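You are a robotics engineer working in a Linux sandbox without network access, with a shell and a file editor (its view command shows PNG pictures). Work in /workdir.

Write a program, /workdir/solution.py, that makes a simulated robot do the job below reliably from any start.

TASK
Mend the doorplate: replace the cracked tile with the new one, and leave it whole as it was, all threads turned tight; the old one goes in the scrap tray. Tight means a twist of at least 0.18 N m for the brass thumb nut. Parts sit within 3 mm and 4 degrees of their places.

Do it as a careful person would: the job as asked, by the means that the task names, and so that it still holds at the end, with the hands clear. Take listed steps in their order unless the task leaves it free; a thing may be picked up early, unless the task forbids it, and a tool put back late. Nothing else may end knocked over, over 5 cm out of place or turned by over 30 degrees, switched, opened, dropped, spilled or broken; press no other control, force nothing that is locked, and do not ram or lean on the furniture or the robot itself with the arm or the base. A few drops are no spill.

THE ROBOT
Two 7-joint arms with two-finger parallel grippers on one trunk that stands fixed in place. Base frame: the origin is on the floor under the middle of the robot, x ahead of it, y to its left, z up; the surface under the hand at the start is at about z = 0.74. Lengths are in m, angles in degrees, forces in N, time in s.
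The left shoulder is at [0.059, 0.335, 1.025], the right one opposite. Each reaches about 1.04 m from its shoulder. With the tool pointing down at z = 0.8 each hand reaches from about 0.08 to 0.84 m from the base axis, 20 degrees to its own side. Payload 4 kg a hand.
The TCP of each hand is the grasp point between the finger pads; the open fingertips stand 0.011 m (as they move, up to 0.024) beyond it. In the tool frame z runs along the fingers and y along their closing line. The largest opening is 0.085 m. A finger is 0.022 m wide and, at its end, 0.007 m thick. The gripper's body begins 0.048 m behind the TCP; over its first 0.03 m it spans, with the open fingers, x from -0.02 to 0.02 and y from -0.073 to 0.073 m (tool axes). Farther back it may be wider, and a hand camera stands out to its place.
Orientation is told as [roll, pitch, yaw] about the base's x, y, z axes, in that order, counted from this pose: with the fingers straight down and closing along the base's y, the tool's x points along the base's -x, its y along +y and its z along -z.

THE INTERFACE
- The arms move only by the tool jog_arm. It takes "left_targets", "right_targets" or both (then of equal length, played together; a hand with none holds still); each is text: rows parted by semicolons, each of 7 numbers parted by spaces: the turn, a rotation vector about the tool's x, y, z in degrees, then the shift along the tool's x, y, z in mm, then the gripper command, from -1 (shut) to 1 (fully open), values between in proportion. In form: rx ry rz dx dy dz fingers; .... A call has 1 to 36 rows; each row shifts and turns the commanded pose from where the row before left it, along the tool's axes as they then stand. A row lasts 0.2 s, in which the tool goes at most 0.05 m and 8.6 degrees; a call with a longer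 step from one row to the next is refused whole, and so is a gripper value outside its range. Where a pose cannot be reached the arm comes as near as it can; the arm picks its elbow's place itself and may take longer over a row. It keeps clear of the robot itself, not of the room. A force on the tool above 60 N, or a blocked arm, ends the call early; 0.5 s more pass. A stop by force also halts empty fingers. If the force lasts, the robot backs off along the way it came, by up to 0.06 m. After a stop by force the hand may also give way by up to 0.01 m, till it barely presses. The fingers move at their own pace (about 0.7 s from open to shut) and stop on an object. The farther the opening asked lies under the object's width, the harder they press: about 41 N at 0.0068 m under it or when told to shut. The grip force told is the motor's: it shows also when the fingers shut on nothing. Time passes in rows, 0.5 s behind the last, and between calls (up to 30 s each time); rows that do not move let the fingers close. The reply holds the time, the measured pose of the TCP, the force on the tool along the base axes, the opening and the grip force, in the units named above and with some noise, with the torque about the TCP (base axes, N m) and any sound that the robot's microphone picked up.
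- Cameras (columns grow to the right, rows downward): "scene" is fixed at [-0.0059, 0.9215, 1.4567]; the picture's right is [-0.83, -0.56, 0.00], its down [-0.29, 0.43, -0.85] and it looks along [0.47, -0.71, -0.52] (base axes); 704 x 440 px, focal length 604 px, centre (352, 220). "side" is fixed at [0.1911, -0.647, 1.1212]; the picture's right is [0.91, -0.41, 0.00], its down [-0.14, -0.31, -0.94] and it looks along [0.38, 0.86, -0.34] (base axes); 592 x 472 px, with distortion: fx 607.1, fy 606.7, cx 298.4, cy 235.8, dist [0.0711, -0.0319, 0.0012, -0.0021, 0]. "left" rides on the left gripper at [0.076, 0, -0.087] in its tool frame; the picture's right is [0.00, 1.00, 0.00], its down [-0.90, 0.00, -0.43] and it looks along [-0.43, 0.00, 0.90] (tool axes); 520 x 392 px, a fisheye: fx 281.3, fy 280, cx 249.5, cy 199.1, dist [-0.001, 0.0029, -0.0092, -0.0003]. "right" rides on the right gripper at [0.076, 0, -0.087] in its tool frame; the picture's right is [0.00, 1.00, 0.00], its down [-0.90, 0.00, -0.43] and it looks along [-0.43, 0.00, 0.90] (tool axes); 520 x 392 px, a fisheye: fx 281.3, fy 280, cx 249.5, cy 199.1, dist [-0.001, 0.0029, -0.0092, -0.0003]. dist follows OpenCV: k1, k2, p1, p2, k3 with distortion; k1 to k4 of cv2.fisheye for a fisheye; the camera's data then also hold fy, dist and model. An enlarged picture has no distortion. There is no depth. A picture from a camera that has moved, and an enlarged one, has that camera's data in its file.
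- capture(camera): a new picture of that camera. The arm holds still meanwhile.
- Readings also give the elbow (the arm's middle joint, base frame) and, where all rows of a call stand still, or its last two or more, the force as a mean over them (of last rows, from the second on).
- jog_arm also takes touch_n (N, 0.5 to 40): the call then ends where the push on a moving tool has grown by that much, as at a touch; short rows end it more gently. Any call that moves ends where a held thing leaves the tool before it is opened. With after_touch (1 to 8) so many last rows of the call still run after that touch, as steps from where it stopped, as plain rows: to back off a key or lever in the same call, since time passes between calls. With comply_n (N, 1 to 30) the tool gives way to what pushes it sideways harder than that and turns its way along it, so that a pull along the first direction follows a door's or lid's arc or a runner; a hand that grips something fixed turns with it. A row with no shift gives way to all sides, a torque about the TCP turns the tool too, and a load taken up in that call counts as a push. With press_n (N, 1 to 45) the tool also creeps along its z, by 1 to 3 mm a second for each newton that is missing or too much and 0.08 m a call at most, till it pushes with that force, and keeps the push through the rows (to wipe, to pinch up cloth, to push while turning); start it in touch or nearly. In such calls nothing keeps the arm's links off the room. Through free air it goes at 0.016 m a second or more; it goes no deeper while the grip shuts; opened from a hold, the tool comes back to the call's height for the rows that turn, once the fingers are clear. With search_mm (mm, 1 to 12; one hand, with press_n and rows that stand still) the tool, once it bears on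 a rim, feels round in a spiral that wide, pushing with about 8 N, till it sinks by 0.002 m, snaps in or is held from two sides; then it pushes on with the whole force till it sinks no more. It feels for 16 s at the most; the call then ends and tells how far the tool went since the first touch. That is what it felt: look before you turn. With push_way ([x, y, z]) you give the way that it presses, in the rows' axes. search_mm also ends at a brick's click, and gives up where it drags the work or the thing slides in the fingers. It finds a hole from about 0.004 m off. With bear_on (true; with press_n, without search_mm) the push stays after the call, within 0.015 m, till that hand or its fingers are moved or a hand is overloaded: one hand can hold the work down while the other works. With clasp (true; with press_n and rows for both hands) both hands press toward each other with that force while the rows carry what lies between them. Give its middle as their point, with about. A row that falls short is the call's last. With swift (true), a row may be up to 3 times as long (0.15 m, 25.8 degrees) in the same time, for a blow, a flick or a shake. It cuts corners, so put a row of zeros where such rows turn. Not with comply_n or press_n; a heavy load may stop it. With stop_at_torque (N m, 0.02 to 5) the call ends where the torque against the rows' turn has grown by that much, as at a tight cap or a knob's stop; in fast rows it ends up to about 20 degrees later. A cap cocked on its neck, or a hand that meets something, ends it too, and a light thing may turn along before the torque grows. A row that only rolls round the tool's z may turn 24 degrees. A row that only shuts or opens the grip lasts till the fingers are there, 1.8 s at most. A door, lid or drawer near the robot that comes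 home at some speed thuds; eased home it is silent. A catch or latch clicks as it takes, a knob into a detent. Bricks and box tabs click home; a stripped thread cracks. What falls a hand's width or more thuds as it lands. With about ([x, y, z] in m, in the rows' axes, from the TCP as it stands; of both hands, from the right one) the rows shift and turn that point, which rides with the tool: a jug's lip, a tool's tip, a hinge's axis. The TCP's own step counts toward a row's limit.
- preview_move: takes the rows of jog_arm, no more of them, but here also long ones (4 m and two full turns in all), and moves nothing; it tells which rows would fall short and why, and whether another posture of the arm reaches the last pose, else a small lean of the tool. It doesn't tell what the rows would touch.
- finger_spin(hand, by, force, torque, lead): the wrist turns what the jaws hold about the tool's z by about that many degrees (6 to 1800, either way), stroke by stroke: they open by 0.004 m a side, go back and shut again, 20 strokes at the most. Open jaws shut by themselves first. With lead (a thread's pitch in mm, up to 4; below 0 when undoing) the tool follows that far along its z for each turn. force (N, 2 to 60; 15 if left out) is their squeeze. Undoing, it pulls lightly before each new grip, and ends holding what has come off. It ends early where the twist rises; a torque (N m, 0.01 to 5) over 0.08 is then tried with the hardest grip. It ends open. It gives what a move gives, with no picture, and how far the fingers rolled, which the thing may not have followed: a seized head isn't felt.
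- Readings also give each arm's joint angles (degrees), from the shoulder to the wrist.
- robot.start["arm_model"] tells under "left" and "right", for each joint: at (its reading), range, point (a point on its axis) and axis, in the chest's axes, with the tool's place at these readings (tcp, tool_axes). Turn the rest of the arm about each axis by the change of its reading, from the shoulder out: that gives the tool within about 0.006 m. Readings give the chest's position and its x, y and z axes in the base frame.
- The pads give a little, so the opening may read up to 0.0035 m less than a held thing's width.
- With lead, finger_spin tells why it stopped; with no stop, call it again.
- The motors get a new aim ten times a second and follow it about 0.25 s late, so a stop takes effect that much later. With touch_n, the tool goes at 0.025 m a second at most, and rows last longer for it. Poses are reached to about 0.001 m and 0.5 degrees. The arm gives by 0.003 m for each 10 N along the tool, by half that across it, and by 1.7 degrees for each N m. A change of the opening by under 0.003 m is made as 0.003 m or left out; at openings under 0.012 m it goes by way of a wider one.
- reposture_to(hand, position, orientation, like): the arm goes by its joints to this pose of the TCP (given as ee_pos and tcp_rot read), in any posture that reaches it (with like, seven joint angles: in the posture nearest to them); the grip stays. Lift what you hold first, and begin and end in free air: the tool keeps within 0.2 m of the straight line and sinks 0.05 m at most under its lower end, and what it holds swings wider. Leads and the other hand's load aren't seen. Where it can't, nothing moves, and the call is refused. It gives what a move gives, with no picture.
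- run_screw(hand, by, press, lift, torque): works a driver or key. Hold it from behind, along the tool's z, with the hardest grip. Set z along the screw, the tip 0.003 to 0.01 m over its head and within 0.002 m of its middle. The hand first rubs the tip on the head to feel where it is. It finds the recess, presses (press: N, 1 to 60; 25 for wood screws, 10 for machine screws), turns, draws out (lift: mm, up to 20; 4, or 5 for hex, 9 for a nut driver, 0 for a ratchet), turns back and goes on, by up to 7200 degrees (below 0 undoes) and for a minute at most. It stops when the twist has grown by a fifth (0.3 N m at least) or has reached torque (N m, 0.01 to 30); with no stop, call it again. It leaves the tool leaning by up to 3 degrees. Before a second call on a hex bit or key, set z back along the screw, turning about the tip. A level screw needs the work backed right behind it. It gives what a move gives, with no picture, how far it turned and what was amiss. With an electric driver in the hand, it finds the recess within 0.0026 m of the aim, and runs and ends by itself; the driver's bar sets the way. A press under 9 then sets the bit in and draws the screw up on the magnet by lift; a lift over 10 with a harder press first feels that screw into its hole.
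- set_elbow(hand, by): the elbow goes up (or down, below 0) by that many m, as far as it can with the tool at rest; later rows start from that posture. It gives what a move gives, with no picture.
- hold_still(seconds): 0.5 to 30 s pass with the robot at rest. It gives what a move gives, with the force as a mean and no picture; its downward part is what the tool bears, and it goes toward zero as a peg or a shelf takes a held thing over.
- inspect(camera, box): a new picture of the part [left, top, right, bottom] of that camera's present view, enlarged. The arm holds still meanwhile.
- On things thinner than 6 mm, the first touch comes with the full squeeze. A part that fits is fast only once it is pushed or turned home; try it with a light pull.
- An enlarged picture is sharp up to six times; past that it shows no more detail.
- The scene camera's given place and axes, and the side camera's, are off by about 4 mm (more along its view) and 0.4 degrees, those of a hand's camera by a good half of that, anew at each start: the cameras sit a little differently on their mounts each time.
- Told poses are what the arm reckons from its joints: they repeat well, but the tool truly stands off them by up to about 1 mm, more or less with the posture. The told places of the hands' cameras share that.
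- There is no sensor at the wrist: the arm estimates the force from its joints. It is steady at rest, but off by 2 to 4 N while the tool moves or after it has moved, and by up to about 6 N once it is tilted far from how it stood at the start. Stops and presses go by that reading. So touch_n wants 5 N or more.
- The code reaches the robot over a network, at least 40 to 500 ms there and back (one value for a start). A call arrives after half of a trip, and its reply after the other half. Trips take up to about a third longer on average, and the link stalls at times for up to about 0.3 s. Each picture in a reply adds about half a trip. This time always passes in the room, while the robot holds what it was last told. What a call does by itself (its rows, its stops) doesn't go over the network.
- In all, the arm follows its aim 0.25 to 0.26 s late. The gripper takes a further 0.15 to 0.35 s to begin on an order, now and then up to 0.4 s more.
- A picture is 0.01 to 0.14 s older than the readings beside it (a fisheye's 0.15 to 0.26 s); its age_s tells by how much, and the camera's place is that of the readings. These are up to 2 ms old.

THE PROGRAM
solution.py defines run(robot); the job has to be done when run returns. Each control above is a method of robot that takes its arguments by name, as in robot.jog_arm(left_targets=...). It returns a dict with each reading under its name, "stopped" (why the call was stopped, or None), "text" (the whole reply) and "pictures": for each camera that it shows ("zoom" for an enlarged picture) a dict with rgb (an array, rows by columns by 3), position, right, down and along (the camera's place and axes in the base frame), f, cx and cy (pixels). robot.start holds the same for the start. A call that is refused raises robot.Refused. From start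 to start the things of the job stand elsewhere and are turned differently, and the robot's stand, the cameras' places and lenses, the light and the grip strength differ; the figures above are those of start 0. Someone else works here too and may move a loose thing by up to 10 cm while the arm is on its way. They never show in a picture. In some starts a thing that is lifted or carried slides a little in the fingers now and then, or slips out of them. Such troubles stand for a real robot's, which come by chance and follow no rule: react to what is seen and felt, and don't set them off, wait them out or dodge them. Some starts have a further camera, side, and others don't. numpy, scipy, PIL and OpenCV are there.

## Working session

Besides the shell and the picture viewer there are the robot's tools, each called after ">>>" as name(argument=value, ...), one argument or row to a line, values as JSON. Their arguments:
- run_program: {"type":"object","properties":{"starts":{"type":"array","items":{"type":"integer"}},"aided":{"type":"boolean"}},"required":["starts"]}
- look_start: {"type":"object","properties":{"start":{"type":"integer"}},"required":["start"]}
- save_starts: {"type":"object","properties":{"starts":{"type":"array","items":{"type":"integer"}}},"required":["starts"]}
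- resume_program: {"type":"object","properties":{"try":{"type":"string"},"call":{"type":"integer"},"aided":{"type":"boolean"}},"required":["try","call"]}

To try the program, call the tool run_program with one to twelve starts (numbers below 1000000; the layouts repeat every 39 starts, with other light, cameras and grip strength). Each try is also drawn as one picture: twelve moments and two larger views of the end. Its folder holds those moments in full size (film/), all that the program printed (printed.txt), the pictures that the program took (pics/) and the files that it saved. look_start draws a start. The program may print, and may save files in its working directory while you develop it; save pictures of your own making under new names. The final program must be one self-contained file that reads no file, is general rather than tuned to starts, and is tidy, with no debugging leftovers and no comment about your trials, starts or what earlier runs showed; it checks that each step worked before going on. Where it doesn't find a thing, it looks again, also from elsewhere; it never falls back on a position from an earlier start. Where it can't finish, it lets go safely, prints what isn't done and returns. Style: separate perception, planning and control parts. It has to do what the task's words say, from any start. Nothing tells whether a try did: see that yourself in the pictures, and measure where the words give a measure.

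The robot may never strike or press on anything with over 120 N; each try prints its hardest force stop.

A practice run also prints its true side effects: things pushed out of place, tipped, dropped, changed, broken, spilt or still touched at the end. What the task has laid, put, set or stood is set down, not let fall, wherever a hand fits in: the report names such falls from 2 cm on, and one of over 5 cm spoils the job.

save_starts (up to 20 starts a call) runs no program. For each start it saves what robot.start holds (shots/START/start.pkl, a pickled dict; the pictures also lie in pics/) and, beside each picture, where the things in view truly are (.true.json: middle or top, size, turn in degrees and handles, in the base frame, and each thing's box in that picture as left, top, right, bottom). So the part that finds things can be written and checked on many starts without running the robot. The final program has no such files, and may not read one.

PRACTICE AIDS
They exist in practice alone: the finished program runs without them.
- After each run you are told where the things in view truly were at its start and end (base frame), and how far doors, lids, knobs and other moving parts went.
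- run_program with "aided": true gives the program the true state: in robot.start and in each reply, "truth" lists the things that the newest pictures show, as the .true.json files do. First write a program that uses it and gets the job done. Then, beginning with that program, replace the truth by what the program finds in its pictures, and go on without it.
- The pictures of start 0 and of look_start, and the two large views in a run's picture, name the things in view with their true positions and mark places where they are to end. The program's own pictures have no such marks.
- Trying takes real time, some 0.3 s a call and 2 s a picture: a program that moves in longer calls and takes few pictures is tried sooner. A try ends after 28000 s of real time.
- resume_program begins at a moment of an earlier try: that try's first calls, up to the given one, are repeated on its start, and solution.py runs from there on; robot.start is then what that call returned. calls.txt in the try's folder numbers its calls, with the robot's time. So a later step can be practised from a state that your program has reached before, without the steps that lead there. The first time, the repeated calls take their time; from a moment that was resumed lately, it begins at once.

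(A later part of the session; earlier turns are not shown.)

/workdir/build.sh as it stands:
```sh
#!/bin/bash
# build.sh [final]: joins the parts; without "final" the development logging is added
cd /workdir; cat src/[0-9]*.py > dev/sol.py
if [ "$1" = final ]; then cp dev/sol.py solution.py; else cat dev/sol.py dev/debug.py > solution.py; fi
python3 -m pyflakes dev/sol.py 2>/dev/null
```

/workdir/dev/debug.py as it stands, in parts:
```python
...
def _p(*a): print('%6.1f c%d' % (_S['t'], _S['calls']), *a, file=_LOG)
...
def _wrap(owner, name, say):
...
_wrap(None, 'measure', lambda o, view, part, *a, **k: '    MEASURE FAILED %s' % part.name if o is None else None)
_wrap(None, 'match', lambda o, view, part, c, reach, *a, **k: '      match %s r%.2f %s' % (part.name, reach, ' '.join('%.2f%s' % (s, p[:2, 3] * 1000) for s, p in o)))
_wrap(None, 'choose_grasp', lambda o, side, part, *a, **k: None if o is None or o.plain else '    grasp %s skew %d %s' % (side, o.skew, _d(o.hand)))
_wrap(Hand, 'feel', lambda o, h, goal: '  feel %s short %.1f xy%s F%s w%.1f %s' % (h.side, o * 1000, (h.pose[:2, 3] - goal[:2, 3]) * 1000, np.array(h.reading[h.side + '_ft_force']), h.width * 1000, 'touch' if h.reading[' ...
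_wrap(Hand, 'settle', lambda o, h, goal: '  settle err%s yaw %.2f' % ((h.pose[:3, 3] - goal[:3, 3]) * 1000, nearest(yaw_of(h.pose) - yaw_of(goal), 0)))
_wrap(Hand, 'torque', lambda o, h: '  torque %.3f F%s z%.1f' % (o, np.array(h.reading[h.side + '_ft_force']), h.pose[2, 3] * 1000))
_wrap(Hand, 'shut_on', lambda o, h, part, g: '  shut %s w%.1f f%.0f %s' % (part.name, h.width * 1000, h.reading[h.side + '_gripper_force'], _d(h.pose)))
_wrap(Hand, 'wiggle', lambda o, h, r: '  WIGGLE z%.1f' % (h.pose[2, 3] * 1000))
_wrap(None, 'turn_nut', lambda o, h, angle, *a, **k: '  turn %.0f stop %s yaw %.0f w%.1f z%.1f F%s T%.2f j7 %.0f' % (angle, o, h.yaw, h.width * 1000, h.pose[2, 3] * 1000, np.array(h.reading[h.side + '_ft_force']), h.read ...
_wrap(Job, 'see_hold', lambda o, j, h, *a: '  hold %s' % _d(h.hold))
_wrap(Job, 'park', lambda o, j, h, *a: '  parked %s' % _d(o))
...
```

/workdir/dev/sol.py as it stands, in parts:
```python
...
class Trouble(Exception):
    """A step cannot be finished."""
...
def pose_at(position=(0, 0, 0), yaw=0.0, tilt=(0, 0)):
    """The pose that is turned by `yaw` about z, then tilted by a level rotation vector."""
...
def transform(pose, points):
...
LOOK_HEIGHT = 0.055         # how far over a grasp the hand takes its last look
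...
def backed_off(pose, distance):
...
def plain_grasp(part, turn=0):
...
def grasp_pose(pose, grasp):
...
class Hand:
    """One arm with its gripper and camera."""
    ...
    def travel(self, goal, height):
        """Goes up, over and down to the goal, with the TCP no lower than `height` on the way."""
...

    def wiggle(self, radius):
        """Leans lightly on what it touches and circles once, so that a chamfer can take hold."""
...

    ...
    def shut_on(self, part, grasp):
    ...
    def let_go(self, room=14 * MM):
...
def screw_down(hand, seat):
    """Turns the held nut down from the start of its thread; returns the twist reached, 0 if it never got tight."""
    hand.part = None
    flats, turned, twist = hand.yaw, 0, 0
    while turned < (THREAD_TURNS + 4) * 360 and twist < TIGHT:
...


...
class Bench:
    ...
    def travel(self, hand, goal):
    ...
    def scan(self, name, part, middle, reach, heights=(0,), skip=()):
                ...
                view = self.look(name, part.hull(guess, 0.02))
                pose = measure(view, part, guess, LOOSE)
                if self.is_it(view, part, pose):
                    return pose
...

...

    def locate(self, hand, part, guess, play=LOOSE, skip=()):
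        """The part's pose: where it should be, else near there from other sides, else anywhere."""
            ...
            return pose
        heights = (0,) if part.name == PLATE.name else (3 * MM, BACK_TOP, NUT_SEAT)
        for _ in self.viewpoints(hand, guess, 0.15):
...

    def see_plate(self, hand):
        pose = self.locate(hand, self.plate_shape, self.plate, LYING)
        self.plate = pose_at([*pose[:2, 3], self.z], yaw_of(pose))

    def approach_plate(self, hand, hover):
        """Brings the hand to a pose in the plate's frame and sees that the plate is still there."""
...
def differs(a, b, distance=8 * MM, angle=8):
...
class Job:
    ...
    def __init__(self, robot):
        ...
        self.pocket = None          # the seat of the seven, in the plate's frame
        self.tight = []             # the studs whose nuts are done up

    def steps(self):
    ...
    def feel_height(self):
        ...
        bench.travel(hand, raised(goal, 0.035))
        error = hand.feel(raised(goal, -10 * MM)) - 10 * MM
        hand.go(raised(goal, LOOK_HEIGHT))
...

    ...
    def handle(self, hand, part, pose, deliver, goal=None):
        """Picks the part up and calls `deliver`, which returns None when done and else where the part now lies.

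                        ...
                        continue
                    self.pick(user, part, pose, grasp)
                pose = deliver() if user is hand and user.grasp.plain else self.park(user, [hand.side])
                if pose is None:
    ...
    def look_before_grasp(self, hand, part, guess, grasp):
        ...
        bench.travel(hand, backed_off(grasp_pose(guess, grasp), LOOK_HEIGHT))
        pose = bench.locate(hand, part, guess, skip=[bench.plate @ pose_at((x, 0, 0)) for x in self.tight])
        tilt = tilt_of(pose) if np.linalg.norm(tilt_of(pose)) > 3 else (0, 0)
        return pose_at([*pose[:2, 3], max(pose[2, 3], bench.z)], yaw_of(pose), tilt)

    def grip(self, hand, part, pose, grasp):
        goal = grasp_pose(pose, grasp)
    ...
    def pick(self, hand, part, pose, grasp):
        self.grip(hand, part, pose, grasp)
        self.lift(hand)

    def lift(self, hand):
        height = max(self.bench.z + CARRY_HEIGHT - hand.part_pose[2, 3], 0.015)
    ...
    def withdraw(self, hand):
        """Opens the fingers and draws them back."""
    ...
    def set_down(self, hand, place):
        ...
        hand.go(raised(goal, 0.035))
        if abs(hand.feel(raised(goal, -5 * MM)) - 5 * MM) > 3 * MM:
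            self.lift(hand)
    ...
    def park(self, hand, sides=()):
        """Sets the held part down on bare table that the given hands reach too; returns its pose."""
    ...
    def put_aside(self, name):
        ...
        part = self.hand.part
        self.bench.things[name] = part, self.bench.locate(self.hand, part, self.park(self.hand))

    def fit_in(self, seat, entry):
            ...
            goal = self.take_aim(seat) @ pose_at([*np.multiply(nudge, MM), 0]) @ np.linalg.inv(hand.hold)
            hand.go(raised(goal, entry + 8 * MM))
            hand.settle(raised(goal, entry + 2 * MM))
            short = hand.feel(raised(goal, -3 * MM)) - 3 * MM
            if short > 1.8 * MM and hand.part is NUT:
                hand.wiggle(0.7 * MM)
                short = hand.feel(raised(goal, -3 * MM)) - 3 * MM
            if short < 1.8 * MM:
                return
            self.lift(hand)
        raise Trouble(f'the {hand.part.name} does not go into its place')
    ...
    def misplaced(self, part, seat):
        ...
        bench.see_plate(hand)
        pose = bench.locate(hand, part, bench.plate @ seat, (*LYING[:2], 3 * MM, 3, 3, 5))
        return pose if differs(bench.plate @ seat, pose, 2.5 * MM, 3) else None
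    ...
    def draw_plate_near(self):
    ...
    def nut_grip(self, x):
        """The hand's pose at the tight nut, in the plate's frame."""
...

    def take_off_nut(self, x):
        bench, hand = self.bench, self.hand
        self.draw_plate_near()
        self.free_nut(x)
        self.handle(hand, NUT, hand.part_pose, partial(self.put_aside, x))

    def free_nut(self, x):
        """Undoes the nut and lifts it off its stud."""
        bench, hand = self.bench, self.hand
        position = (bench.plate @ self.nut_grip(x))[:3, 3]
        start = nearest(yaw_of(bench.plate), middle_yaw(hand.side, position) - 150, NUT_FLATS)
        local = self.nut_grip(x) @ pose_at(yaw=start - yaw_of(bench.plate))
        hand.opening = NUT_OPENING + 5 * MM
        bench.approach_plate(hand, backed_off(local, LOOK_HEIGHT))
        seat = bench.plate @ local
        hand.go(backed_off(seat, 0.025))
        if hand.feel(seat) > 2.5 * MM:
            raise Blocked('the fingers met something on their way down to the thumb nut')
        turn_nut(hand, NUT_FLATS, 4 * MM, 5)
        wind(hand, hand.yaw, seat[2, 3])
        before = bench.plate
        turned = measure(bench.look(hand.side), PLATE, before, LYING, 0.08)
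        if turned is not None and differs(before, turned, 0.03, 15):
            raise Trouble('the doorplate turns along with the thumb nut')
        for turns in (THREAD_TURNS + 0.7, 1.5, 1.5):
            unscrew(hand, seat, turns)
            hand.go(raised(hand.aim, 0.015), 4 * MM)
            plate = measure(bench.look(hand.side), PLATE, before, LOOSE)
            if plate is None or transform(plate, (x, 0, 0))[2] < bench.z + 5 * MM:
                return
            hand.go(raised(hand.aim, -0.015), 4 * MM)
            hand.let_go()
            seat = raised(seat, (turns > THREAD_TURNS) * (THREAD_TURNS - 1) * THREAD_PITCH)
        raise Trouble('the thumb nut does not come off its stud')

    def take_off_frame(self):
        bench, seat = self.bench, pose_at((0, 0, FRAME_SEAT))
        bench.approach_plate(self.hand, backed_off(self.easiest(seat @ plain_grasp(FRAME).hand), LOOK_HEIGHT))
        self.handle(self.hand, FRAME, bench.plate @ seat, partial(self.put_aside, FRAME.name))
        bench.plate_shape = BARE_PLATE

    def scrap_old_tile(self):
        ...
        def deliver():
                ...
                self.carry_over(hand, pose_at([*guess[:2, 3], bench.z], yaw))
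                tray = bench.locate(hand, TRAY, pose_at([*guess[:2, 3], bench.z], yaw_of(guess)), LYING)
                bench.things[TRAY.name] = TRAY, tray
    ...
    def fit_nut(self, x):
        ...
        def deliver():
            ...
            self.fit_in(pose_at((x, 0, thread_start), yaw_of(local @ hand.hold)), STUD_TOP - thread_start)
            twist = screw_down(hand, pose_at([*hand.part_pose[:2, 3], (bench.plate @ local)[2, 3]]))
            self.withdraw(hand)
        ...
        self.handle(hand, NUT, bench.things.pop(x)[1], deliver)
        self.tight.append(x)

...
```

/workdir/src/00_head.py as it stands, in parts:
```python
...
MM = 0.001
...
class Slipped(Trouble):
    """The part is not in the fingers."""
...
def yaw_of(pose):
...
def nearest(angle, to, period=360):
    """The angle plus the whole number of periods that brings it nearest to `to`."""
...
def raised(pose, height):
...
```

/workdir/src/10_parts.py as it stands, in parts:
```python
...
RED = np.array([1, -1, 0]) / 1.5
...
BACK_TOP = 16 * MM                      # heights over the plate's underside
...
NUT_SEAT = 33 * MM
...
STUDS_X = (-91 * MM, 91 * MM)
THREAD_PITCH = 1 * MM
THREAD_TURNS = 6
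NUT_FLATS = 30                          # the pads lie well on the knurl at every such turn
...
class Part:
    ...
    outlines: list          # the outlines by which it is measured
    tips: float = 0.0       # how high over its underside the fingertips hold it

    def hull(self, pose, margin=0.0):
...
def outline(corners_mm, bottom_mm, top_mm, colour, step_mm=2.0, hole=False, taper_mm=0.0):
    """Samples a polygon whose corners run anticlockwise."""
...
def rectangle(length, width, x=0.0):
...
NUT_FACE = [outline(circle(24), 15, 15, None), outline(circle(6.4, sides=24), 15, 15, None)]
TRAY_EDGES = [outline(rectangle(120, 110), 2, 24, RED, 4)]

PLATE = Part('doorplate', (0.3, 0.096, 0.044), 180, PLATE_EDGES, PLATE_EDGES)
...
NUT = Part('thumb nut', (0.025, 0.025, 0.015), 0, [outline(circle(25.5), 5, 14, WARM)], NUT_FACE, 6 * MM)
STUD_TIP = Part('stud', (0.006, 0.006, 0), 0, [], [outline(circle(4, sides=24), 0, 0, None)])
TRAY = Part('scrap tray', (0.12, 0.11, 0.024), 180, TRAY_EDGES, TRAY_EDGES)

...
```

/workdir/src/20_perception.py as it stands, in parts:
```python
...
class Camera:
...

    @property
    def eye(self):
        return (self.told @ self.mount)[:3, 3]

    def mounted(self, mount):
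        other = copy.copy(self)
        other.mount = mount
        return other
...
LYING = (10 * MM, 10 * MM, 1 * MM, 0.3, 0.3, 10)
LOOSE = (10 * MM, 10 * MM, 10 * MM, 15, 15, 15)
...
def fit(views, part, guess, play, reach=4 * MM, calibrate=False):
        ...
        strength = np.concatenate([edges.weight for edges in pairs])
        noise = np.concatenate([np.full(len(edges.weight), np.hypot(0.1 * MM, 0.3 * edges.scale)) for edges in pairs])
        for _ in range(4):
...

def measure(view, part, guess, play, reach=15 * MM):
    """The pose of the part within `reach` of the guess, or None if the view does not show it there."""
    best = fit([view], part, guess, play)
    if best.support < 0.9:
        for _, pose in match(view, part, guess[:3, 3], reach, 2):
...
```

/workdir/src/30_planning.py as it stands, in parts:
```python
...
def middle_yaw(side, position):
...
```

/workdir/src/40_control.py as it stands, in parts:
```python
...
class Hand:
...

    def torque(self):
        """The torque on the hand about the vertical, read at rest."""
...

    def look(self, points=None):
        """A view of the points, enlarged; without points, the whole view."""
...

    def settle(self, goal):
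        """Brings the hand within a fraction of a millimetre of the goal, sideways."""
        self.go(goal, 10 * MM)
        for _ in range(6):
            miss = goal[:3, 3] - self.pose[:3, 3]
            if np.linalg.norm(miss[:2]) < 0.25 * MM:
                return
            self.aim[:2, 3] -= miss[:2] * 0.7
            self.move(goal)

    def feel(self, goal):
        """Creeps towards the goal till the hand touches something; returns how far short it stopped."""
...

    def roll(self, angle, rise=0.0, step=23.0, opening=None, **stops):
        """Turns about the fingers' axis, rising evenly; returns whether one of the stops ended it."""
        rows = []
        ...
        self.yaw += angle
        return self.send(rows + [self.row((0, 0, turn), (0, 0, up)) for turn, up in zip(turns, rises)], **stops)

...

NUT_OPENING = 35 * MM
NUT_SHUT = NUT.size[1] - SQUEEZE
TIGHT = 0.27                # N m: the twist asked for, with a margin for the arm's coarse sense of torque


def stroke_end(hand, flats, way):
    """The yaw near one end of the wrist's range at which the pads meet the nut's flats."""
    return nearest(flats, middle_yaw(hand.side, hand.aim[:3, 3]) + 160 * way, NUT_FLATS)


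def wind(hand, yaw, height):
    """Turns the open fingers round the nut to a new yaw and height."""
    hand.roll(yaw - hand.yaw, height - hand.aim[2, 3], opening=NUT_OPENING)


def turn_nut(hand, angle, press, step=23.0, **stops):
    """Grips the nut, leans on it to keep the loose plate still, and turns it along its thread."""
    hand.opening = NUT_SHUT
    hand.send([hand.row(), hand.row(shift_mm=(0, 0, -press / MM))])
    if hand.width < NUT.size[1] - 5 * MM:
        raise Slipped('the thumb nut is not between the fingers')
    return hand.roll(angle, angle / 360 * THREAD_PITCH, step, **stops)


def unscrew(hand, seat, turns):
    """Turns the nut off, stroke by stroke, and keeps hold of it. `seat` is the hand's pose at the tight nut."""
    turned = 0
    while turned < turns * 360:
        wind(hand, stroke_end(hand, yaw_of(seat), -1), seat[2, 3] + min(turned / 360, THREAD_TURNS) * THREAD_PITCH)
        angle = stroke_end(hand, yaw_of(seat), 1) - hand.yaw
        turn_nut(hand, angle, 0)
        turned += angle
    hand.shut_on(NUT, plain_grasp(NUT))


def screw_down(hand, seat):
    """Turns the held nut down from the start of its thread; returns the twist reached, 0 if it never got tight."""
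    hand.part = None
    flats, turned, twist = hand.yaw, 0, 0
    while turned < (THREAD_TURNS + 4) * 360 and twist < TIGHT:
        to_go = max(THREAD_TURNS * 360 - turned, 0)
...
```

```bash
cd /workdir && cat > dev/ed.py <<'EOF'
def sub(f,a,b,n=1):
    s=open(f).read(); assert s.count(a)>=1,(f,a); assert n==0 or s.count(a)==1,('many',f,a); open(f,'w').write(s.replace(a,b))
def between(f,a,b,new):
    s=open(f).read(); i=s.index(a); j=s.index(b,i) if b else len(s); open(f,'w').write(s[:i]+new+s[j:])
H='src/00_head.py';P='src/10_parts.py'; Q='src/20_perception.py'; L='src/30_planning.py'; C='src/40_control.py'; J='src/50_job.py'; D='dev/debug.py'
EOF
python3 - <<'EOF'
import sys; sys.path.insert(0,'dev')
from ed import *
sub(P,'''    tips: float = 0.0       # how high over its underside the fingertips hold it
''','''    tips: float = 0.0       # how high over its underside the fingertips hold it; 0 if it is never lifted
    slack: float = 0.1 * MM  # how exactly the outlines follow it
''')
sub(P,'outline(rectangle(120, 110), 2, 24, RED, 4)','outline(rectangle(120, 110), 1, 24, RED, 4, taper_mm=2.5)')
sub(P,"180, TRAY_EDGES, TRAY_EDGES)","180, TRAY_EDGES, TRAY_EDGES, slack=0.5 * MM)")
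sub(Q,'np.hypot(0.1 * MM, 0.3 * edges.scale)','np.hypot(part.slack, 0.3 * edges.scale)')
sub(Q,'''def measure(view, part, guess, play, reach=15 * MM):
    """The pose of the part within `reach` of the guess, or None if the view does not show it there."""
    best = fit([view], part, guess, play)
''','''def measure(view, part, guess, play=None, reach=15 * MM):
    """The pose of the part within `reach` of the guess, or None if the view does not show it there."""
    play = play or (LOOSE if part.tips else LYING)
    best = fit([view], part, guess, play)
''')

# ---- control
between(C,'    def settle(self, goal):','    def feel(self, goal):','''    def settle(self, goal):
        """Comes down to the goal in short steps, each of which makes up for the sideways miss of the last."""
        self.go(raised(goal, 9 * MM))
        for height in (6 * MM, 4 * MM, 2 * MM, 0):
            if height < 6 * MM:
                self.aim[:2, 3] += 0.7 * (self.pose[:2, 3] - goal[:2, 3])
            self.move(raised(goal, height))

''')
between(C,'NUT_OPENING = 35 * MM',None,'''NUT_OPENING = 35 * MM
NUT_SHUT = NUT.size[1] - SQUEEZE
FIRM_PRESS = 5.5 * MM       # the arm gives this much under the push that keeps the loose plate from turning
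TIGHT = 0.25                # N m: the twist asked for, with a margin for the arm's coarse sense of torque


def stroke_end(hand, flats, way):
    """The yaw near one end of the wrist's range at which the pads meet the nut's flats."""
    return nearest(flats, middle_yaw(hand.side, hand.aim[:3, 3]) + 165 * way, NUT_FLATS)


def wind(hand, yaw, height):
    """Turns the open fingers round the nut to a new yaw and height."""
    hand.roll(yaw - hand.yaw, height - hand.aim[2, 3], opening=NUT_OPENING)


def grip_nut(hand, press):
    """Shuts the fingers on the nut and leans on it."""
    hand.opening = NUT_SHUT
    hand.send([hand.row(), hand.row(shift_mm=(0, 0, -press / MM))])
    if hand.width < NUT.size[1] - 5 * MM:
        raise Slipped('the thumb nut is not between the fingers')


def turn_nut(hand, angle, step=23.0):
    """Turns the gripped nut along its thread."""
    hand.roll(angle, angle / 360 * THREAD_PITCH, step)


def unscrew(hand, seat, done, wanted):
    """Turns the nut on from `done` to `wanted` degrees off its seat. `seat` is the hand's pose at the tight nut."""
    while done < wanted:
        wind(hand, stroke_end(hand, yaw_of(seat), -1), seat[2, 3] + min(done / 360, THREAD_TURNS) * THREAD_PITCH)
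        grip_nut(hand, 0)
        angle = min(stroke_end(hand, yaw_of(seat), 1) - hand.yaw, wanted - done)
        turn_nut(hand, angle)
        done += round(angle)


def screw_down(hand, seat):
    """Turns the nut down from the start of its thread; returns the twist reached, 0 if it never gets tight.

    Torque can only be read at rest, so the last part of the way is gone in small steps.
    """
    flats, to_go, slack = hand.yaw, THREAD_TURNS * 360, []
    while to_go > -3 * 360:
        end = stroke_end(hand, flats, -1)
        height = seat[2, 3] + max(to_go, 0) / 360 * THREAD_PITCH
        if hand.yaw - end < 2 * NUT_FLATS - 1:
            wind(hand, stroke_end(hand, flats, 1), height)
        elif slack:
            wind(hand, hand.yaw, height)
        start = hand.yaw
        if to_go > 4 * NUT_FLATS:
            grip_nut(hand, 1.5 * MM)
            turn_nut(hand, -min(start - end, nearest(0, to_go - 3 * NUT_FLATS, NUT_FLATS)))
            slack.append(hand.torque)
        else:
            grip_nut(hand, FIRM_PRESS)
            twist = tighten(hand, end, slack)
            if twist:
                return twist
        to_go -= start - hand.yaw
    return 0


def tighten(hand, end, slack):
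    """Steps on to the yaw `end`, or till the nut is tight. `slack` gathers the torques read while it ran free."""
    twist = 0
    while hand.yaw > end + 1 or (twist > 0.12 and hand.yaw > end - NUT_FLATS):
        turn_nut(hand, -6 if twist > 0.12 else -min(15, hand.yaw - end), 8)
        last, twist = twist, hand.torque - np.median(slack)
        if min(last, twist) > TIGHT or twist > 1.5 * TIGHT:
            return twist
        if twist < TIGHT:
            slack.append(hand.torque)
    return 0
''')
between(C,'    def torque(self):','    def look(self','')
sub(C,'''    @property
    def part_pose(self):''','''    @property
    def torque(self):
        """The torque on the hand about the vertical."""
        return self.reading[f'{self.side}_ft_torque'][2]

    @property
    def part_pose(self):''')
sub(C,'''    def roll(self, angle, rise=0.0, step=23.0, opening=None, **stops):
        """Turns about the fingers' axis, rising evenly; returns whether one of the stops ended it."""''','''    def roll(self, angle, rise=0.0, step=23.0, opening=None):
        """Turns about the fingers' axis, rising evenly; with `opening`, the fingers go there first."""''')
sub(C,'''        return self.send(rows + [self.row((0, 0, turn), (0, 0, up)) for turn, up in zip(turns, rises)], **stops)''','''        self.send(rows + [self.row((0, 0, turn), (0, 0, up)) for turn, up in zip(turns, rises)])''')
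EOF
```

```text
(no output)
```

```bash
cd /workdir && python3 - <<'EOF'
import sys; sys.path.insert(0,'dev')
from ed import *
sub(J,"pose = measure(view, part, guess, LOOSE)\n                if","pose = measure(view, part, guess)\n                if")
sub(J,"def locate(self, hand, part, guess, play=LOOSE, skip=()):","def locate(self, hand, part, guess, play=None, skip=()):")
sub(J,"heights = (0,) if part.name == PLATE.name else (3 * MM, BACK_TOP, NUT_SEAT)","heights = (3 * MM, BACK_TOP, NUT_SEAT) if part.tips else (0,)")
sub(J,"self.locate(hand, self.plate_shape, self.plate, LYING)","self.locate(hand, self.plate_shape, self.plate)")
sub(J,"yaw_of(guess)), LYING)","yaw_of(guess)))")
sub(J,"        self.tight = []             # the studs whose nuts are done up\n","        self.done_up = set(STUDS_X)     # the studs that bear a tight nut\n")
sub(J,"""        pose = bench.locate(hand, part, guess, skip=[bench.plate @ pose_at((x, 0, 0)) for x in self.tight])
""","""        pose = bench.locate(hand, part, guess, skip=self.twins(part))
""")
sub(J,'''    def grip(self, hand, part, pose, grasp):''','''    def twins(self, part):
        """Where things that look like the part are known to be."""
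        bench = self.bench
        fitted = [bench.plate @ pose_at((x, 0, NUT_SEAT)) for x in self.done_up if part is NUT]
        return fitted + [pose for other, pose in bench.things.values() if other is part]

    def grip(self, hand, part, pose, grasp):''')
sub(J,"self.bench.locate(self.hand, part, self.park(self.hand))","self.bench.locate(self.hand, part, self.park(self.hand), skip=self.twins(part))")
sub(J,"(*LYING[:2], 3 * MM, 3, 3, 5))","(*LYING[:2], 3 * MM, 3, 3, 5), self.twins(part))")
between(J,"            hand.go(raised(goal, entry + 8 * MM))","            self.lift(hand)\n        raise Trouble(f'the {hand.part.name} does not go","""            hand.settle(raised(goal, entry + 2 * MM))
            short = hand.lower_to(goal)
            if short > entry / 2 and hand.part is NUT:
                hand.wiggle(0.7 * MM)
                short = hand.lower_to(goal)
            if abs(short) < min(entry / 2, 4 * MM):
                return
""")
sub(J,"if abs(hand.feel(raised(goal, -5 * MM)) - 5 * MM) > 3 * MM:","if abs(hand.lower_to(goal)) > 3 * MM:")
sub(J,"error = hand.feel(raised(goal, -10 * MM)) - 10 * MM","error = hand.lower_to(goal, 10 * MM)")
sub(C,'''    def wiggle(self''','''    def lower_to(self, goal, beyond=6 * MM):
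        """Feels for something to stand on at the goal; returns how far over the goal the hand stopped."""
        return self.feel(raised(goal, -beyond)) - beyond

    def wiggle(self''')
between(J,"    def take_off_nut(self, x):","    def take_off_frame(self):",'''    def take_off_nut(self, x):
        hand = self.hand
        seat = self.loosen_nut(x)
        self.done_up.remove(x)
        with suppress(Slipped):
            self.free_nut(x, seat)
        self.handle(hand, NUT, hand.pose @ np.linalg.inv(plain_grasp(NUT).hand), partial(self.put_aside, x))

    def loosen_nut(self, x):
        """Breaks the nut loose, pressing harder if the plate turns along; returns the hand's pose at the nut."""
        bench, hand = self.bench, self.hand
        press = FIRM_PRESS
        for _ in range(4):
            self.draw_plate_near()
            position = (bench.plate @ self.nut_grip(x))[:3, 3]
            start = nearest(yaw_of(bench.plate), middle_yaw(hand.side, position) - 165, NUT_FLATS)
            local = self.nut_grip(x) @ pose_at(yaw=start - yaw_of(bench.plate))
            hand.opening = NUT_OPENING + 5 * MM
            bench.approach_plate(hand, backed_off(local, LOOK_HEIGHT))
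            seat = bench.plate @ local
            with suppress(Slipped):
                self.reach_down(hand, NUT, seat)
                grip_nut(hand, press)
                turn_nut(hand, NUT_FLATS, 5)
                wind(hand, hand.yaw, seat[2, 3])
                plate = measure(bench.look(hand.side), PLATE, bench.plate, reach=0.08)
                if plate is None or not differs(bench.plate, plate, 0.03, 15):
                    return seat
                bench.plate = plate
                press += FIRM_PRESS / 2
            self.withdraw(hand)
        raise Trouble('the thumb nut does not come loose')

    def free_nut(self, x, seat):
        """Undoes the loose nut and lifts it off its stud, unless the plate comes up with it."""
        bench, hand = self.bench, self.hand
        done = NUT_FLATS
        for wanted in 360 * (THREAD_TURNS + np.array([0.75, 2, 4])):
            unscrew(hand, seat, done, wanted)
            hand.shut_on(NUT, plain_grasp(NUT))
            hand.go(raised(hand.aim, 0.015), 4 * MM)
            plate = measure(bench.look(hand.side), PLATE, bench.plate, LOOSE)
            if plate is None or transform(plate, (x, 0, 0))[2] < bench.z + 5 * MM:
                return
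            hand.go(raised(hand.aim, -0.015), 4 * MM)
            hand.let_go()
            done = wanted
        raise Trouble('the thumb nut does not come off its stud')

''')
between(J,"    def grip(self, hand, part, pose, grasp):","    def lift(self, hand):",'''    def reach_down(self, hand, part, goal):
        hand.last_held = None
        self.bench.travel(hand, backed_off(goal, 0.03))
        if hand.feel(goal) > 2.5 * MM:
            raise Slipped(f'the fingers met something on their way down to the {part.name}')

    def grip(self, hand, part, pose, grasp):
        self.reach_down(hand, part, grasp_pose(pose, grasp))
        hand.shut_on(part, grasp)

''')
sub(J,"                    self.pick(user, part, pose, grasp)\n","                    self.grip(user, part, pose, grasp)\n                    self.lift(user)\n")
sub(J,"            twist = screw_down(","            hand.part = None\n            twist = screw_down(")
sub(J,"self.tight.append(x)","self.done_up.add(x)")
between(D,"_wrap(Hand, 'settle'","_wrap(Hand, 'shut_on'","""def _settle(self, goal, old=Hand.settle):
    errs = []; move = self.move
    def logged(g, *a, **k): move(g, *a, **k); errs.append(str((self.pose[:2, 3] - goal[:2, 3]) * 1000))
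    self.move = logged
    try: old(self, goal)
    finally: del self.move
    _p('  settle', *errs, 'yaw %.2f' % nearest(yaw_of(self.pose) - yaw_of(goal), 0))
Hand.settle = _settle
""")
between(D,"_wrap(None, 'turn_nut'","_wrap(Job, 'see_hold'","""_wrap(None, 'turn_nut', lambda o, h, angle, *a, **k: '  turn %.0f yaw %.0f w%.1f z%.1f F%s T%.2f j7 %.0f' % (angle, h.yaw, h.width * 1000, h.pose[2, 3] * 1000, np.array(h.reading[h.side + '_ft_force']), h.torque, h.reading[h.side + '_joint angles'][6]))
""")
sub(D,"'      match %s r%.2f %s' % (part.name, reach, ' '.join('%.2f%s' % (s, p[:2, 3] * 1000) for s, p in o)))","reach > 0.02 and '      match %s r%.2f %s' % (part.name, reach, ' '.join('%.2f%s' % (s, p[:2, 3] * 1000) for s, p in o)))")
EOF
grep -n "hand.settle" src/*.py; ./build.sh; python3 dev/laystat.py 2>/dev/null | head -45
```

```text
src/50_job.py:340:            hand.settle(raised(goal, entry + 2 * MM))
src/50_job.py:392:        hand.settle(goal @ local)
 0 0.53  0.01  -91 R nut 0.64 L mid 0.57 | tile R 0.44 tilt 13  0.23 -0.04   71 | tray R 0.80 L 0.50 -0.27  0.03   12 | leaf -0.09  0.26    5
 1 0.71 -0.11  -27 R nut 0.76 L mid 0.79 | tile R 0.90 tilt  0  0.21  0.07 -178 | tray R 0.75 L 0.56 -0.23  0.21  -18 | leaf       --      
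 2 0.44 -0.08  -70 R nut 0.49 L mid 0.56 | tile R 0.44 tilt  0  0.28 -0.04  -83 | tray R 0.72 L 0.49 -0.24  0.18  -10 | leaf  0.04  0.33  -28
 3 0.38 -0.07  -93 R nut 0.48 L mid 0.52 | tile R 0.47 tilt 14  0.18  0.15   68 | tray R 0.71 L 0.50 -0.28  0.14   19 | leaf -0.06  0.40    9
 4 0.57 -0.12  -95 R nut 0.61 L mid 0.69 | tile R 0.50 tilt  0  0.26  0.01   56 | tray R 0.74 L 0.56 -0.29 -0.00   -1 | leaf       --      
 5 0.55 -0.12 -114 R nut 0.61 L mid 0.67 | tile R 0.48 tilt 12  0.24  0.10   37 | tray R 0.73 L 0.56 -0.27 -0.07   28 | leaf -0.13  0.19   26
 6 0.45 -0.03 -120 R nut 0.58 L mid 0.53 | tile R 0.49 tilt  0  0.18  0.22  -66 | tray R 0.77 L 0.51 -0.30 -0.04   23 | leaf -0.22  0.23   24
 7 0.57 -0.07  -99 R nut 0.64 L mid 0.65 | tile R 0.59 tilt  0  0.30  0.13  -16 | tray R 0.76 L 0.54 -0.28 -0.03    3 | leaf       --      
 8 0.57 -0.00  -92 R nut 0.66 L mid 0.61 | tile R 0.61 tilt 14  0.20  0.09  143 | tray R 0.83 L 0.58 -0.27  0.06    8 | leaf -0.05  0.31   -1
 9 0.38 -0.02  -87 R nut 0.52 L mid 0.48 | tile R 0.51 tilt  0  0.29  0.17   37 | tray R 0.77 L 0.48 -0.27  0.17  -26 | leaf -0.04  0.41    4
10 0.44 -0.16 -100 R nut 0.47 L mid 0.62 | tile R 0.56 tilt  0  0.19  0.22  -68 | tray R 0.73 L 0.59 -0.33  0.12    4 | leaf       --      
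11 0.42 -0.08 -101 R nut 0.51 L mid 0.55 | tile R 0.53 tilt  0  0.25  0.22 -163 | tray R 0.72 L 0.53 -0.28  0.09   -2 | leaf -0.13  0.33    5
12 0.54  0.04  -76 R nut 0.66 L mid 0.56 | tile R 0.54 tilt  0  0.30 -0.02  -64 | tray R 0.85 L 0.55 -0.25  0.13    2 | leaf  0.03  0.26  -12
13 0.52 -0.08 -113 R nut 0.60 L mid 0.62 | tile R 0.43 tilt  0  0.23  0.06  110 | tray R 0.72 L 0.52 -0.26 -0.07   42 | leaf -0.15  0.18   24
14 0.53 -0.07 -106 R nut 0.61 L mid 0.62 | tile R 0.52 tilt  0  0.22  0.11   52 | tray R 0.76 L 0.56 -0.27 -0.01   17 | leaf -0.13  0.26   23
15 0.56 -0.12 -104 R nut 0.60 L mid 0.67 | tile R 0.49 tilt  0  0.24  0.05  -80 | tray R 0.73 L 0.55 -0.29 -0.04   16 | leaf -0.13  0.24   13
16 0.58 -0.01  -79 R nut 0.65 L mid 0.62 | tile R 0.52 tilt  0  0.28 -0.06  -68 | tray R 0.79 L 0.56 -0.23  0.07  -14 | leaf -0.02  0.23   -7
17 0.54  0.04 -134 R nut 0.70 L mid 0.57 | tile R 0.58 tilt  0  0.13  0.23 -150 | tray R 0.89 L 0.61 -0.28 -0.10   53 | leaf -0.25  0.20   48
18 0.58 -0.13  -96 R nut 0.61 L mid 0.70 | tile R 0.51 tilt 10  0.23  0.01  -43 | tray R 0.75 L 0.62 -0.27  0.04   -8 | leaf -0.11  0.30   16
19 0.67 -0.11  -70 R nut 0.66 L mid 0.76 | tile R 0.64 tilt  0  0.28 -0.08    5 | tray R 0.81 L 0.67 -0.24  0.12  -51 | leaf       --      
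20 0.59 -0.12 -108 R nut 0.64 L mid 0.70 | tile R 0.53 tilt  0  0.27  0.08 -163 | tray R 0.77 L 0.64 -0.27 -0.01   14 | leaf -0.17  0.25   24
21 0.40 -0.08  -81 R nut 0.47 L mid 0.54 | tile R 0.42 tilt 15  0.27  0.04  114 | tray R 0.71 L 0.51 -0.24  0.19   -3 | leaf -0.02  0.36  -12
22 0.55 -0.02  -89 R nut 0.63 L mid 0.61 | tile R 0.42 tilt 13  0.28 -0.08  178 | tray R 0.77 L 0.49 -0.29  0.00  -17 | leaf -0.06  0.22  -10
23 0.46 -0.15 -129 R nut 0.52 L mid 0.63 | tile R 0.44 tilt 14  0.21  0.21 -100 | tray R 0.65 L 0.55 -0.25 -0.08   48 | leaf -0.23  0.22   29
24 0.72 -0.08  -50 R nut 0.74 L mid 0.78 | tile R 0.85 tilt  0  0.20  0.06  171 | tray R 0.74 L 0.55 -0.29  0.07   33 | leaf       --      
25 0.65 -0.11  -45 R nut 0.68 L mid 0.74 | tile R 0.91 tilt  0  0.31  0.13 -172 | tray R 0.73 L 0.56 -0.23  0.15   -4 | leaf       --      
26 0.59 -0.01  -97 R nut 0.68 L mid 0.63 | tile R 0.57 tilt  0  0.28  0.08  -75 | tray R 0.81 L 0.53 -0.28 -0.03   22 | leaf -0.08  0.25   -1
27 0.65 -0.11  -57 R nut 0.66 L mid 0.74 | tile R 0.89 tilt  0  0.24  0.19  -61 | tray R 0.75 L 0.55 -0.28  0.11   31 | leaf       --      
28 0.56 -0.09  -89 R nut 0.60 L mid 0.66 | tile R 0.43 tilt 13  0.25 -0.08  -30 | tray R 0.72 L 0.52 -0.28  0.01    8 | leaf -0.07  0.20    4
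29 0.48 -0.01 -101 R nut 0.61 L mid 0.55 | tile R 0.44 tilt  0  0.27  0.07  100 | tray R 0.77 L 0.49 -0.27  0.01   10 | leaf -0.10  0.25   18
30 0.69 -0.15  -45 R nut 0.71 L mid 0.80 | tile R 0.88 tilt 15  0.17  0.15  148 | tray R 0.76 L 0.55 -0.32  0.18   -2 | leaf -0.07  0.35    0
31 0.48 -0.17  -84 R nut 0.48 L mid 0.65 | tile R 0.43 tilt 15  0.23 -0.02  -17 | tray R 0.66 L 0.57 -0.24  0.12  -24 | leaf  0.00  0.29   -7
32 0.53 -0.09 -132 R nut 0.61 L mid 0.63 | tile R 0.54 tilt  0  0.16  0.24  -80 | tray R 0.73 L 0.56 -0.23 -0.12   49 | leaf       --      
33 0.53 -0.01  -95 R nut 0.63 L mid 0.59 | tile R 0.51 tilt  0  0.24  0.05  135 | tray R 0.78 L 0.53 -0.26  0.03  -11 | leaf -0.02  0.27    3
34 0.54 -0.11 -108 R nut 0.60 L mid 0.66 | tile R 0.47 tilt 18  0.22  0.05  -94 | tray R 0.74 L 0.56 -0.29 -0.04   26 | leaf -0.12  0.23   24
35 0.50 -0.06 -115 R nut 0.59 L mid 0.59 | tile R 0.41 tilt  0  0.23  0.08   59 | tray R 0.71 L 0.51 -0.25 -0.06   18 | leaf -0.19  0.24   27
36 0.48 -0.08  -85 R nut 0.54 L mid 0.59 | tile R 0.45 tilt  0  0.23  0.00  127 | tray R 0.70 L 0.50 -0.25  0.07   -6 | leaf -0.04  0.26   -4
37 0.47  0.05 -129 R nut 0.65 L mid 0.50 | tile R 0.49 tilt  0  0.15  0.21   63 | tray R 0.81 L 0.50 -0.26 -0.09   49 | leaf -0.23  0.22   28
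38 0.53 -0.04  -53 R nut 0.57 L mid 0.60 | tile R 0.52 tilt 19  0.23 -0.12 -130 | tray R 0.84 L 0.60 -0.16  0.28  -48 | leaf  0.14  0.34  -29
```

```bash
cd /workdir && python3 - <<'EOF'
import sys; sys.path.insert(0,'dev')
from ed import *
sub(J,"hand.settle(goal @ local)","hand.go(goal @ local, 8 * MM)")
EOF
./build.sh
```

```text
(no output)
```

>>> run_program(
  starts=[1,3,17,30],
)

```text
start 1: the program ran to its end; ended at 982 s after 523 calls; force stops 0; side effects: none; picture: runs/016_start1/film.png
truly, at the start (base frame, m): doorplate back middle [0.711, -0.111, 0.762], turned -27.0 degrees; new tile middle [0.934, -0.142, 0.754], turned 155.0 degrees; number five tile middle [0.668, -0.089, 0.758], turned -27.0 degrees; number three tile middle [0.755, -0.134, 0.758], turned -27.0 degrees; tile frame middle [0.711, -0.111, 0.769], turned -27.0 degrees; brass thumb nut middle [0.63, -0.07, 0.78], turned -27.0 degrees; brass thumb nut middle [0.792, -0.153, 0.78], turned -27.0 degrees; cracked tile middle [0.711, -0.111, 0.758], turned -27.0 degrees; scrap tray top [0.601, 0.183, 0.744], turned -45.0 degrees; scrap tray middle [0.601, 0.183, 0.752], turned -45.0 degrees
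truly, at the end (base frame, m): doorplate back middle [0.711, -0.111, 0.762], turned -27.0 degrees; new tile middle [0.712, -0.112, 0.758], turned -27.0 degrees; number five tile middle [0.667, -0.089, 0.758], turned -27.0 degrees; number three tile middle [0.755, -0.134, 0.758], turned -27.0 degrees; tile frame middle [0.711, -0.111, 0.769], turned -27.0 degrees; brass thumb nut middle [0.63, -0.07, 0.78], turned -115.0 degrees; brass thumb nut middle [0.792, -0.153, 0.78], turned -119.0 degrees; cracked tile middle [0.603, 0.182, 0.75], turned -31.0 degrees; scrap tray top [0.601, 0.183, 0.744], turned -45.0 degrees; scrap tray middle [0.601, 0.183, 0.752], turned -45.0 degrees
the fingers did not get hold of the new tile; looking for it again
the fingers did not get hold of the new tile; looking for it again
the fingers did not get hold of the tile frame; looking for it again
The thumb nut is done up with 0.30 N m.
The thumb nut is done up with 0.41 N m.
The doorplate is mended.
sim 982 s, real 1748 s

start 3: the program ran to its end; ended at 819 s after 392 calls; force stops 0; side effects: none; picture: runs/016_start3/film.png
truly, at the start (base frame, m): doorplate back middle [0.382, -0.074, 0.762], turned -93.0 degrees; new tile middle [0.519, -0.264, 0.753], turned -25.0 degrees; number five tile middle [0.385, -0.025, 0.758], turned -93.0 degrees; number three tile middle [0.38, -0.123, 0.758], turned -93.0 degrees; tile frame middle [0.382, -0.074, 0.769], turned -93.0 degrees; brass thumb nut middle [0.387, 0.017, 0.78], turned -93.0 degrees; brass thumb nut middle [0.378, -0.165, 0.78], turned -93.0 degrees; cracked tile middle [0.382, -0.074, 0.758], turned -93.0 degrees; scrap tray top [0.535, 0.197, 0.744], turned -74.0 degrees; scrap tray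 middle [0.535, 0.197, 0.752], turned -74.0 degrees; tile board middle [0.499, -0.408, 0.748], turned -97.0 degrees; doorplate leaflet middle [0.785, -0.032, 0.873], turned -84.0 degrees
truly, at the end (base frame, m): doorplate back middle [0.382, -0.073, 0.762], turned -93.0 degrees; new tile middle [0.382, -0.074, 0.758], turned -93.0 degrees; number five tile middle [0.385, -0.024, 0.758], turned -93.0 degrees; number three tile middle [0.38, -0.122, 0.758], turned -93.0 degrees; tile frame middle [0.382, -0.074, 0.769], turned -92.0 degrees; brass thumb nut middle [0.387, 0.018, 0.78], turned -132.0 degrees; brass thumb nut middle [0.378, -0.164, 0.78], turned -164.0 degrees; cracked tile middle [0.536, 0.195, 0.75], turned -90.0 degrees; scrap tray top [0.535, 0.197, 0.744], turned -74.0 degrees; tile board middle [0.499, -0.408, 0.748], turned -97.0 degrees; scrap tray middle [0.535, 0.197, 0.752], turned -74.0 degrees
The thumb nut is done up with 0.55 N m.
The thumb nut is done up with 0.46 N m.
The doorplate is mended.
sim 819 s, real 1546 s

start 17: the program ran to its end; ended at 966 s after 642 calls; force stops 0; side effects: none; picture: runs/016_start17/film.png
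truly, at the start (base frame, m): doorplate back middle [0.542, 0.039, 0.762], turned -134.0 degrees; new tile middle [0.624, -0.214, 0.754], turned 76.0 degrees; number five tile middle [0.576, 0.075, 0.758], turned -134.0 degrees; number three tile middle [0.508, 0.004, 0.758], turned -134.0 degrees; tile frame middle [0.542, 0.039, 0.769], turned -134.0 degrees; brass thumb nut middle [0.605, 0.105, 0.78], turned -134.0 degrees; brass thumb nut middle [0.478, -0.026, 0.78], turned -134.0 degrees; cracked tile middle [0.542, 0.039, 0.758], turned -134.0 degrees; scrap tray top [0.667, 0.311, 0.744], turned -81.0 degrees; tile board middle [0.673, -0.297, 0.748], turned -90.0 degrees; scrap tray middle [0.667, 0.311, 0.752], turned -81.0 degrees; doorplate leaflet middle [0.857, 0.077, 0.873], turned -86.0 degrees
truly, at the end (base frame, m): doorplate back middle [0.541, 0.04, 0.762], turned -134.0 degrees; new tile middle [0.541, 0.04, 0.758], turned -133.0 degrees; number five tile middle [0.575, 0.075, 0.758], turned -134.0 degrees; number three tile middle [0.507, 0.005, 0.758], turned -134.0 degrees; tile frame middle [0.542, 0.04, 0.769], turned -134.0 degrees; brass thumb nut middle [0.604, 0.106, 0.78], turned 20.0 degrees; brass thumb nut middle [0.401, 0.023, 0.752], turned 136.0 degrees; cracked tile middle [0.667, 0.311, 0.75], turned -133.0 degrees; scrap tray top [0.667, 0.311, 0.744], turned -81.0 degrees; green plaque middle [0.221, -0.7, 0.957], turned -180.0 degrees; scrap tray middle [0.667, 0.311, 0.752], turned -81.0 degrees; tile board middle [0.673, -0.297, 0.748], turned -90.0 degrees
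The thumb nut is done up with 0.44 N m.
the thumb nut slipped out of the fingers; looking for it again
the fingers met something on their way down to the thumb nut; looking for it again
the fingers met something on their way down to the thumb nut; looking for it again
the fingers met something on their way down to the thumb nut; looking for it again
the fingers met something on their way down to the thumb nut; looking for it again
the fingers met something on their way down to the thumb nut; looking for it again
Stopped because the thumb nut could not be brought to its place. Not done: doing up the right nut, leaving the doorplate where it lay.
sim 966 s, real 1696 s

start 30: the program ran to its end; ended at 888 s after 452 calls; force stops 0; side effects: none; picture: runs/016_start30/film.png
truly, at the start (base frame, m): doorplate back middle [0.693, -0.151, 0.762], turned -45.0 degrees; new tile middle [0.917, -0.163, 0.754], turned 103.0 degrees; number five tile middle [0.658, -0.116, 0.758], turned -45.0 degrees; number three tile middle [0.728, -0.185, 0.758], turned -45.0 degrees; tile frame middle [0.693, -0.151, 0.769], turned -45.0 degrees; brass thumb nut middle [0.629, -0.087, 0.78], turned -45.0 degrees; brass thumb nut middle [0.758, -0.215, 0.78], turned -45.0 degrees; cracked tile middle [0.693, -0.151, 0.758], turned -45.0 degrees; scrap tray top [0.594, 0.202, 0.744], turned -47.0 degrees; scrap tray middle [0.594, 0.202, 0.752], turned -47.0 degrees; doorplate leaflet middle [0.888, 0.145, 0.873], turned -45.0 degrees
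truly, at the end (base frame, m): doorplate back middle [0.693, -0.153, 0.762], turned -45.0 degrees; new tile middle [0.692, -0.153, 0.758], turned -45.0 degrees; number five tile middle [0.658, -0.118, 0.758], turned -45.0 degrees; number three tile middle [0.728, -0.187, 0.758], turned -45.0 degrees; tile frame middle [0.693, -0.152, 0.769], turned -45.0 degrees; brass thumb nut middle [0.629, -0.088, 0.78], turned -172.0 degrees; brass thumb nut middle [0.757, -0.217, 0.78], turned -131.0 degrees; cracked tile middle [0.595, 0.2, 0.75], turned -29.0 degrees; scrap tray top [0.594, 0.202, 0.744], turned -47.0 degrees; scrap tray middle [0.594, 0.202, 0.752], turned -47.0 degrees
The thumb nut is done up with 0.38 N m.
The thumb nut is done up with 0.27 N m.
The doorplate is mended.
sim 888 s, real 1616 s
```

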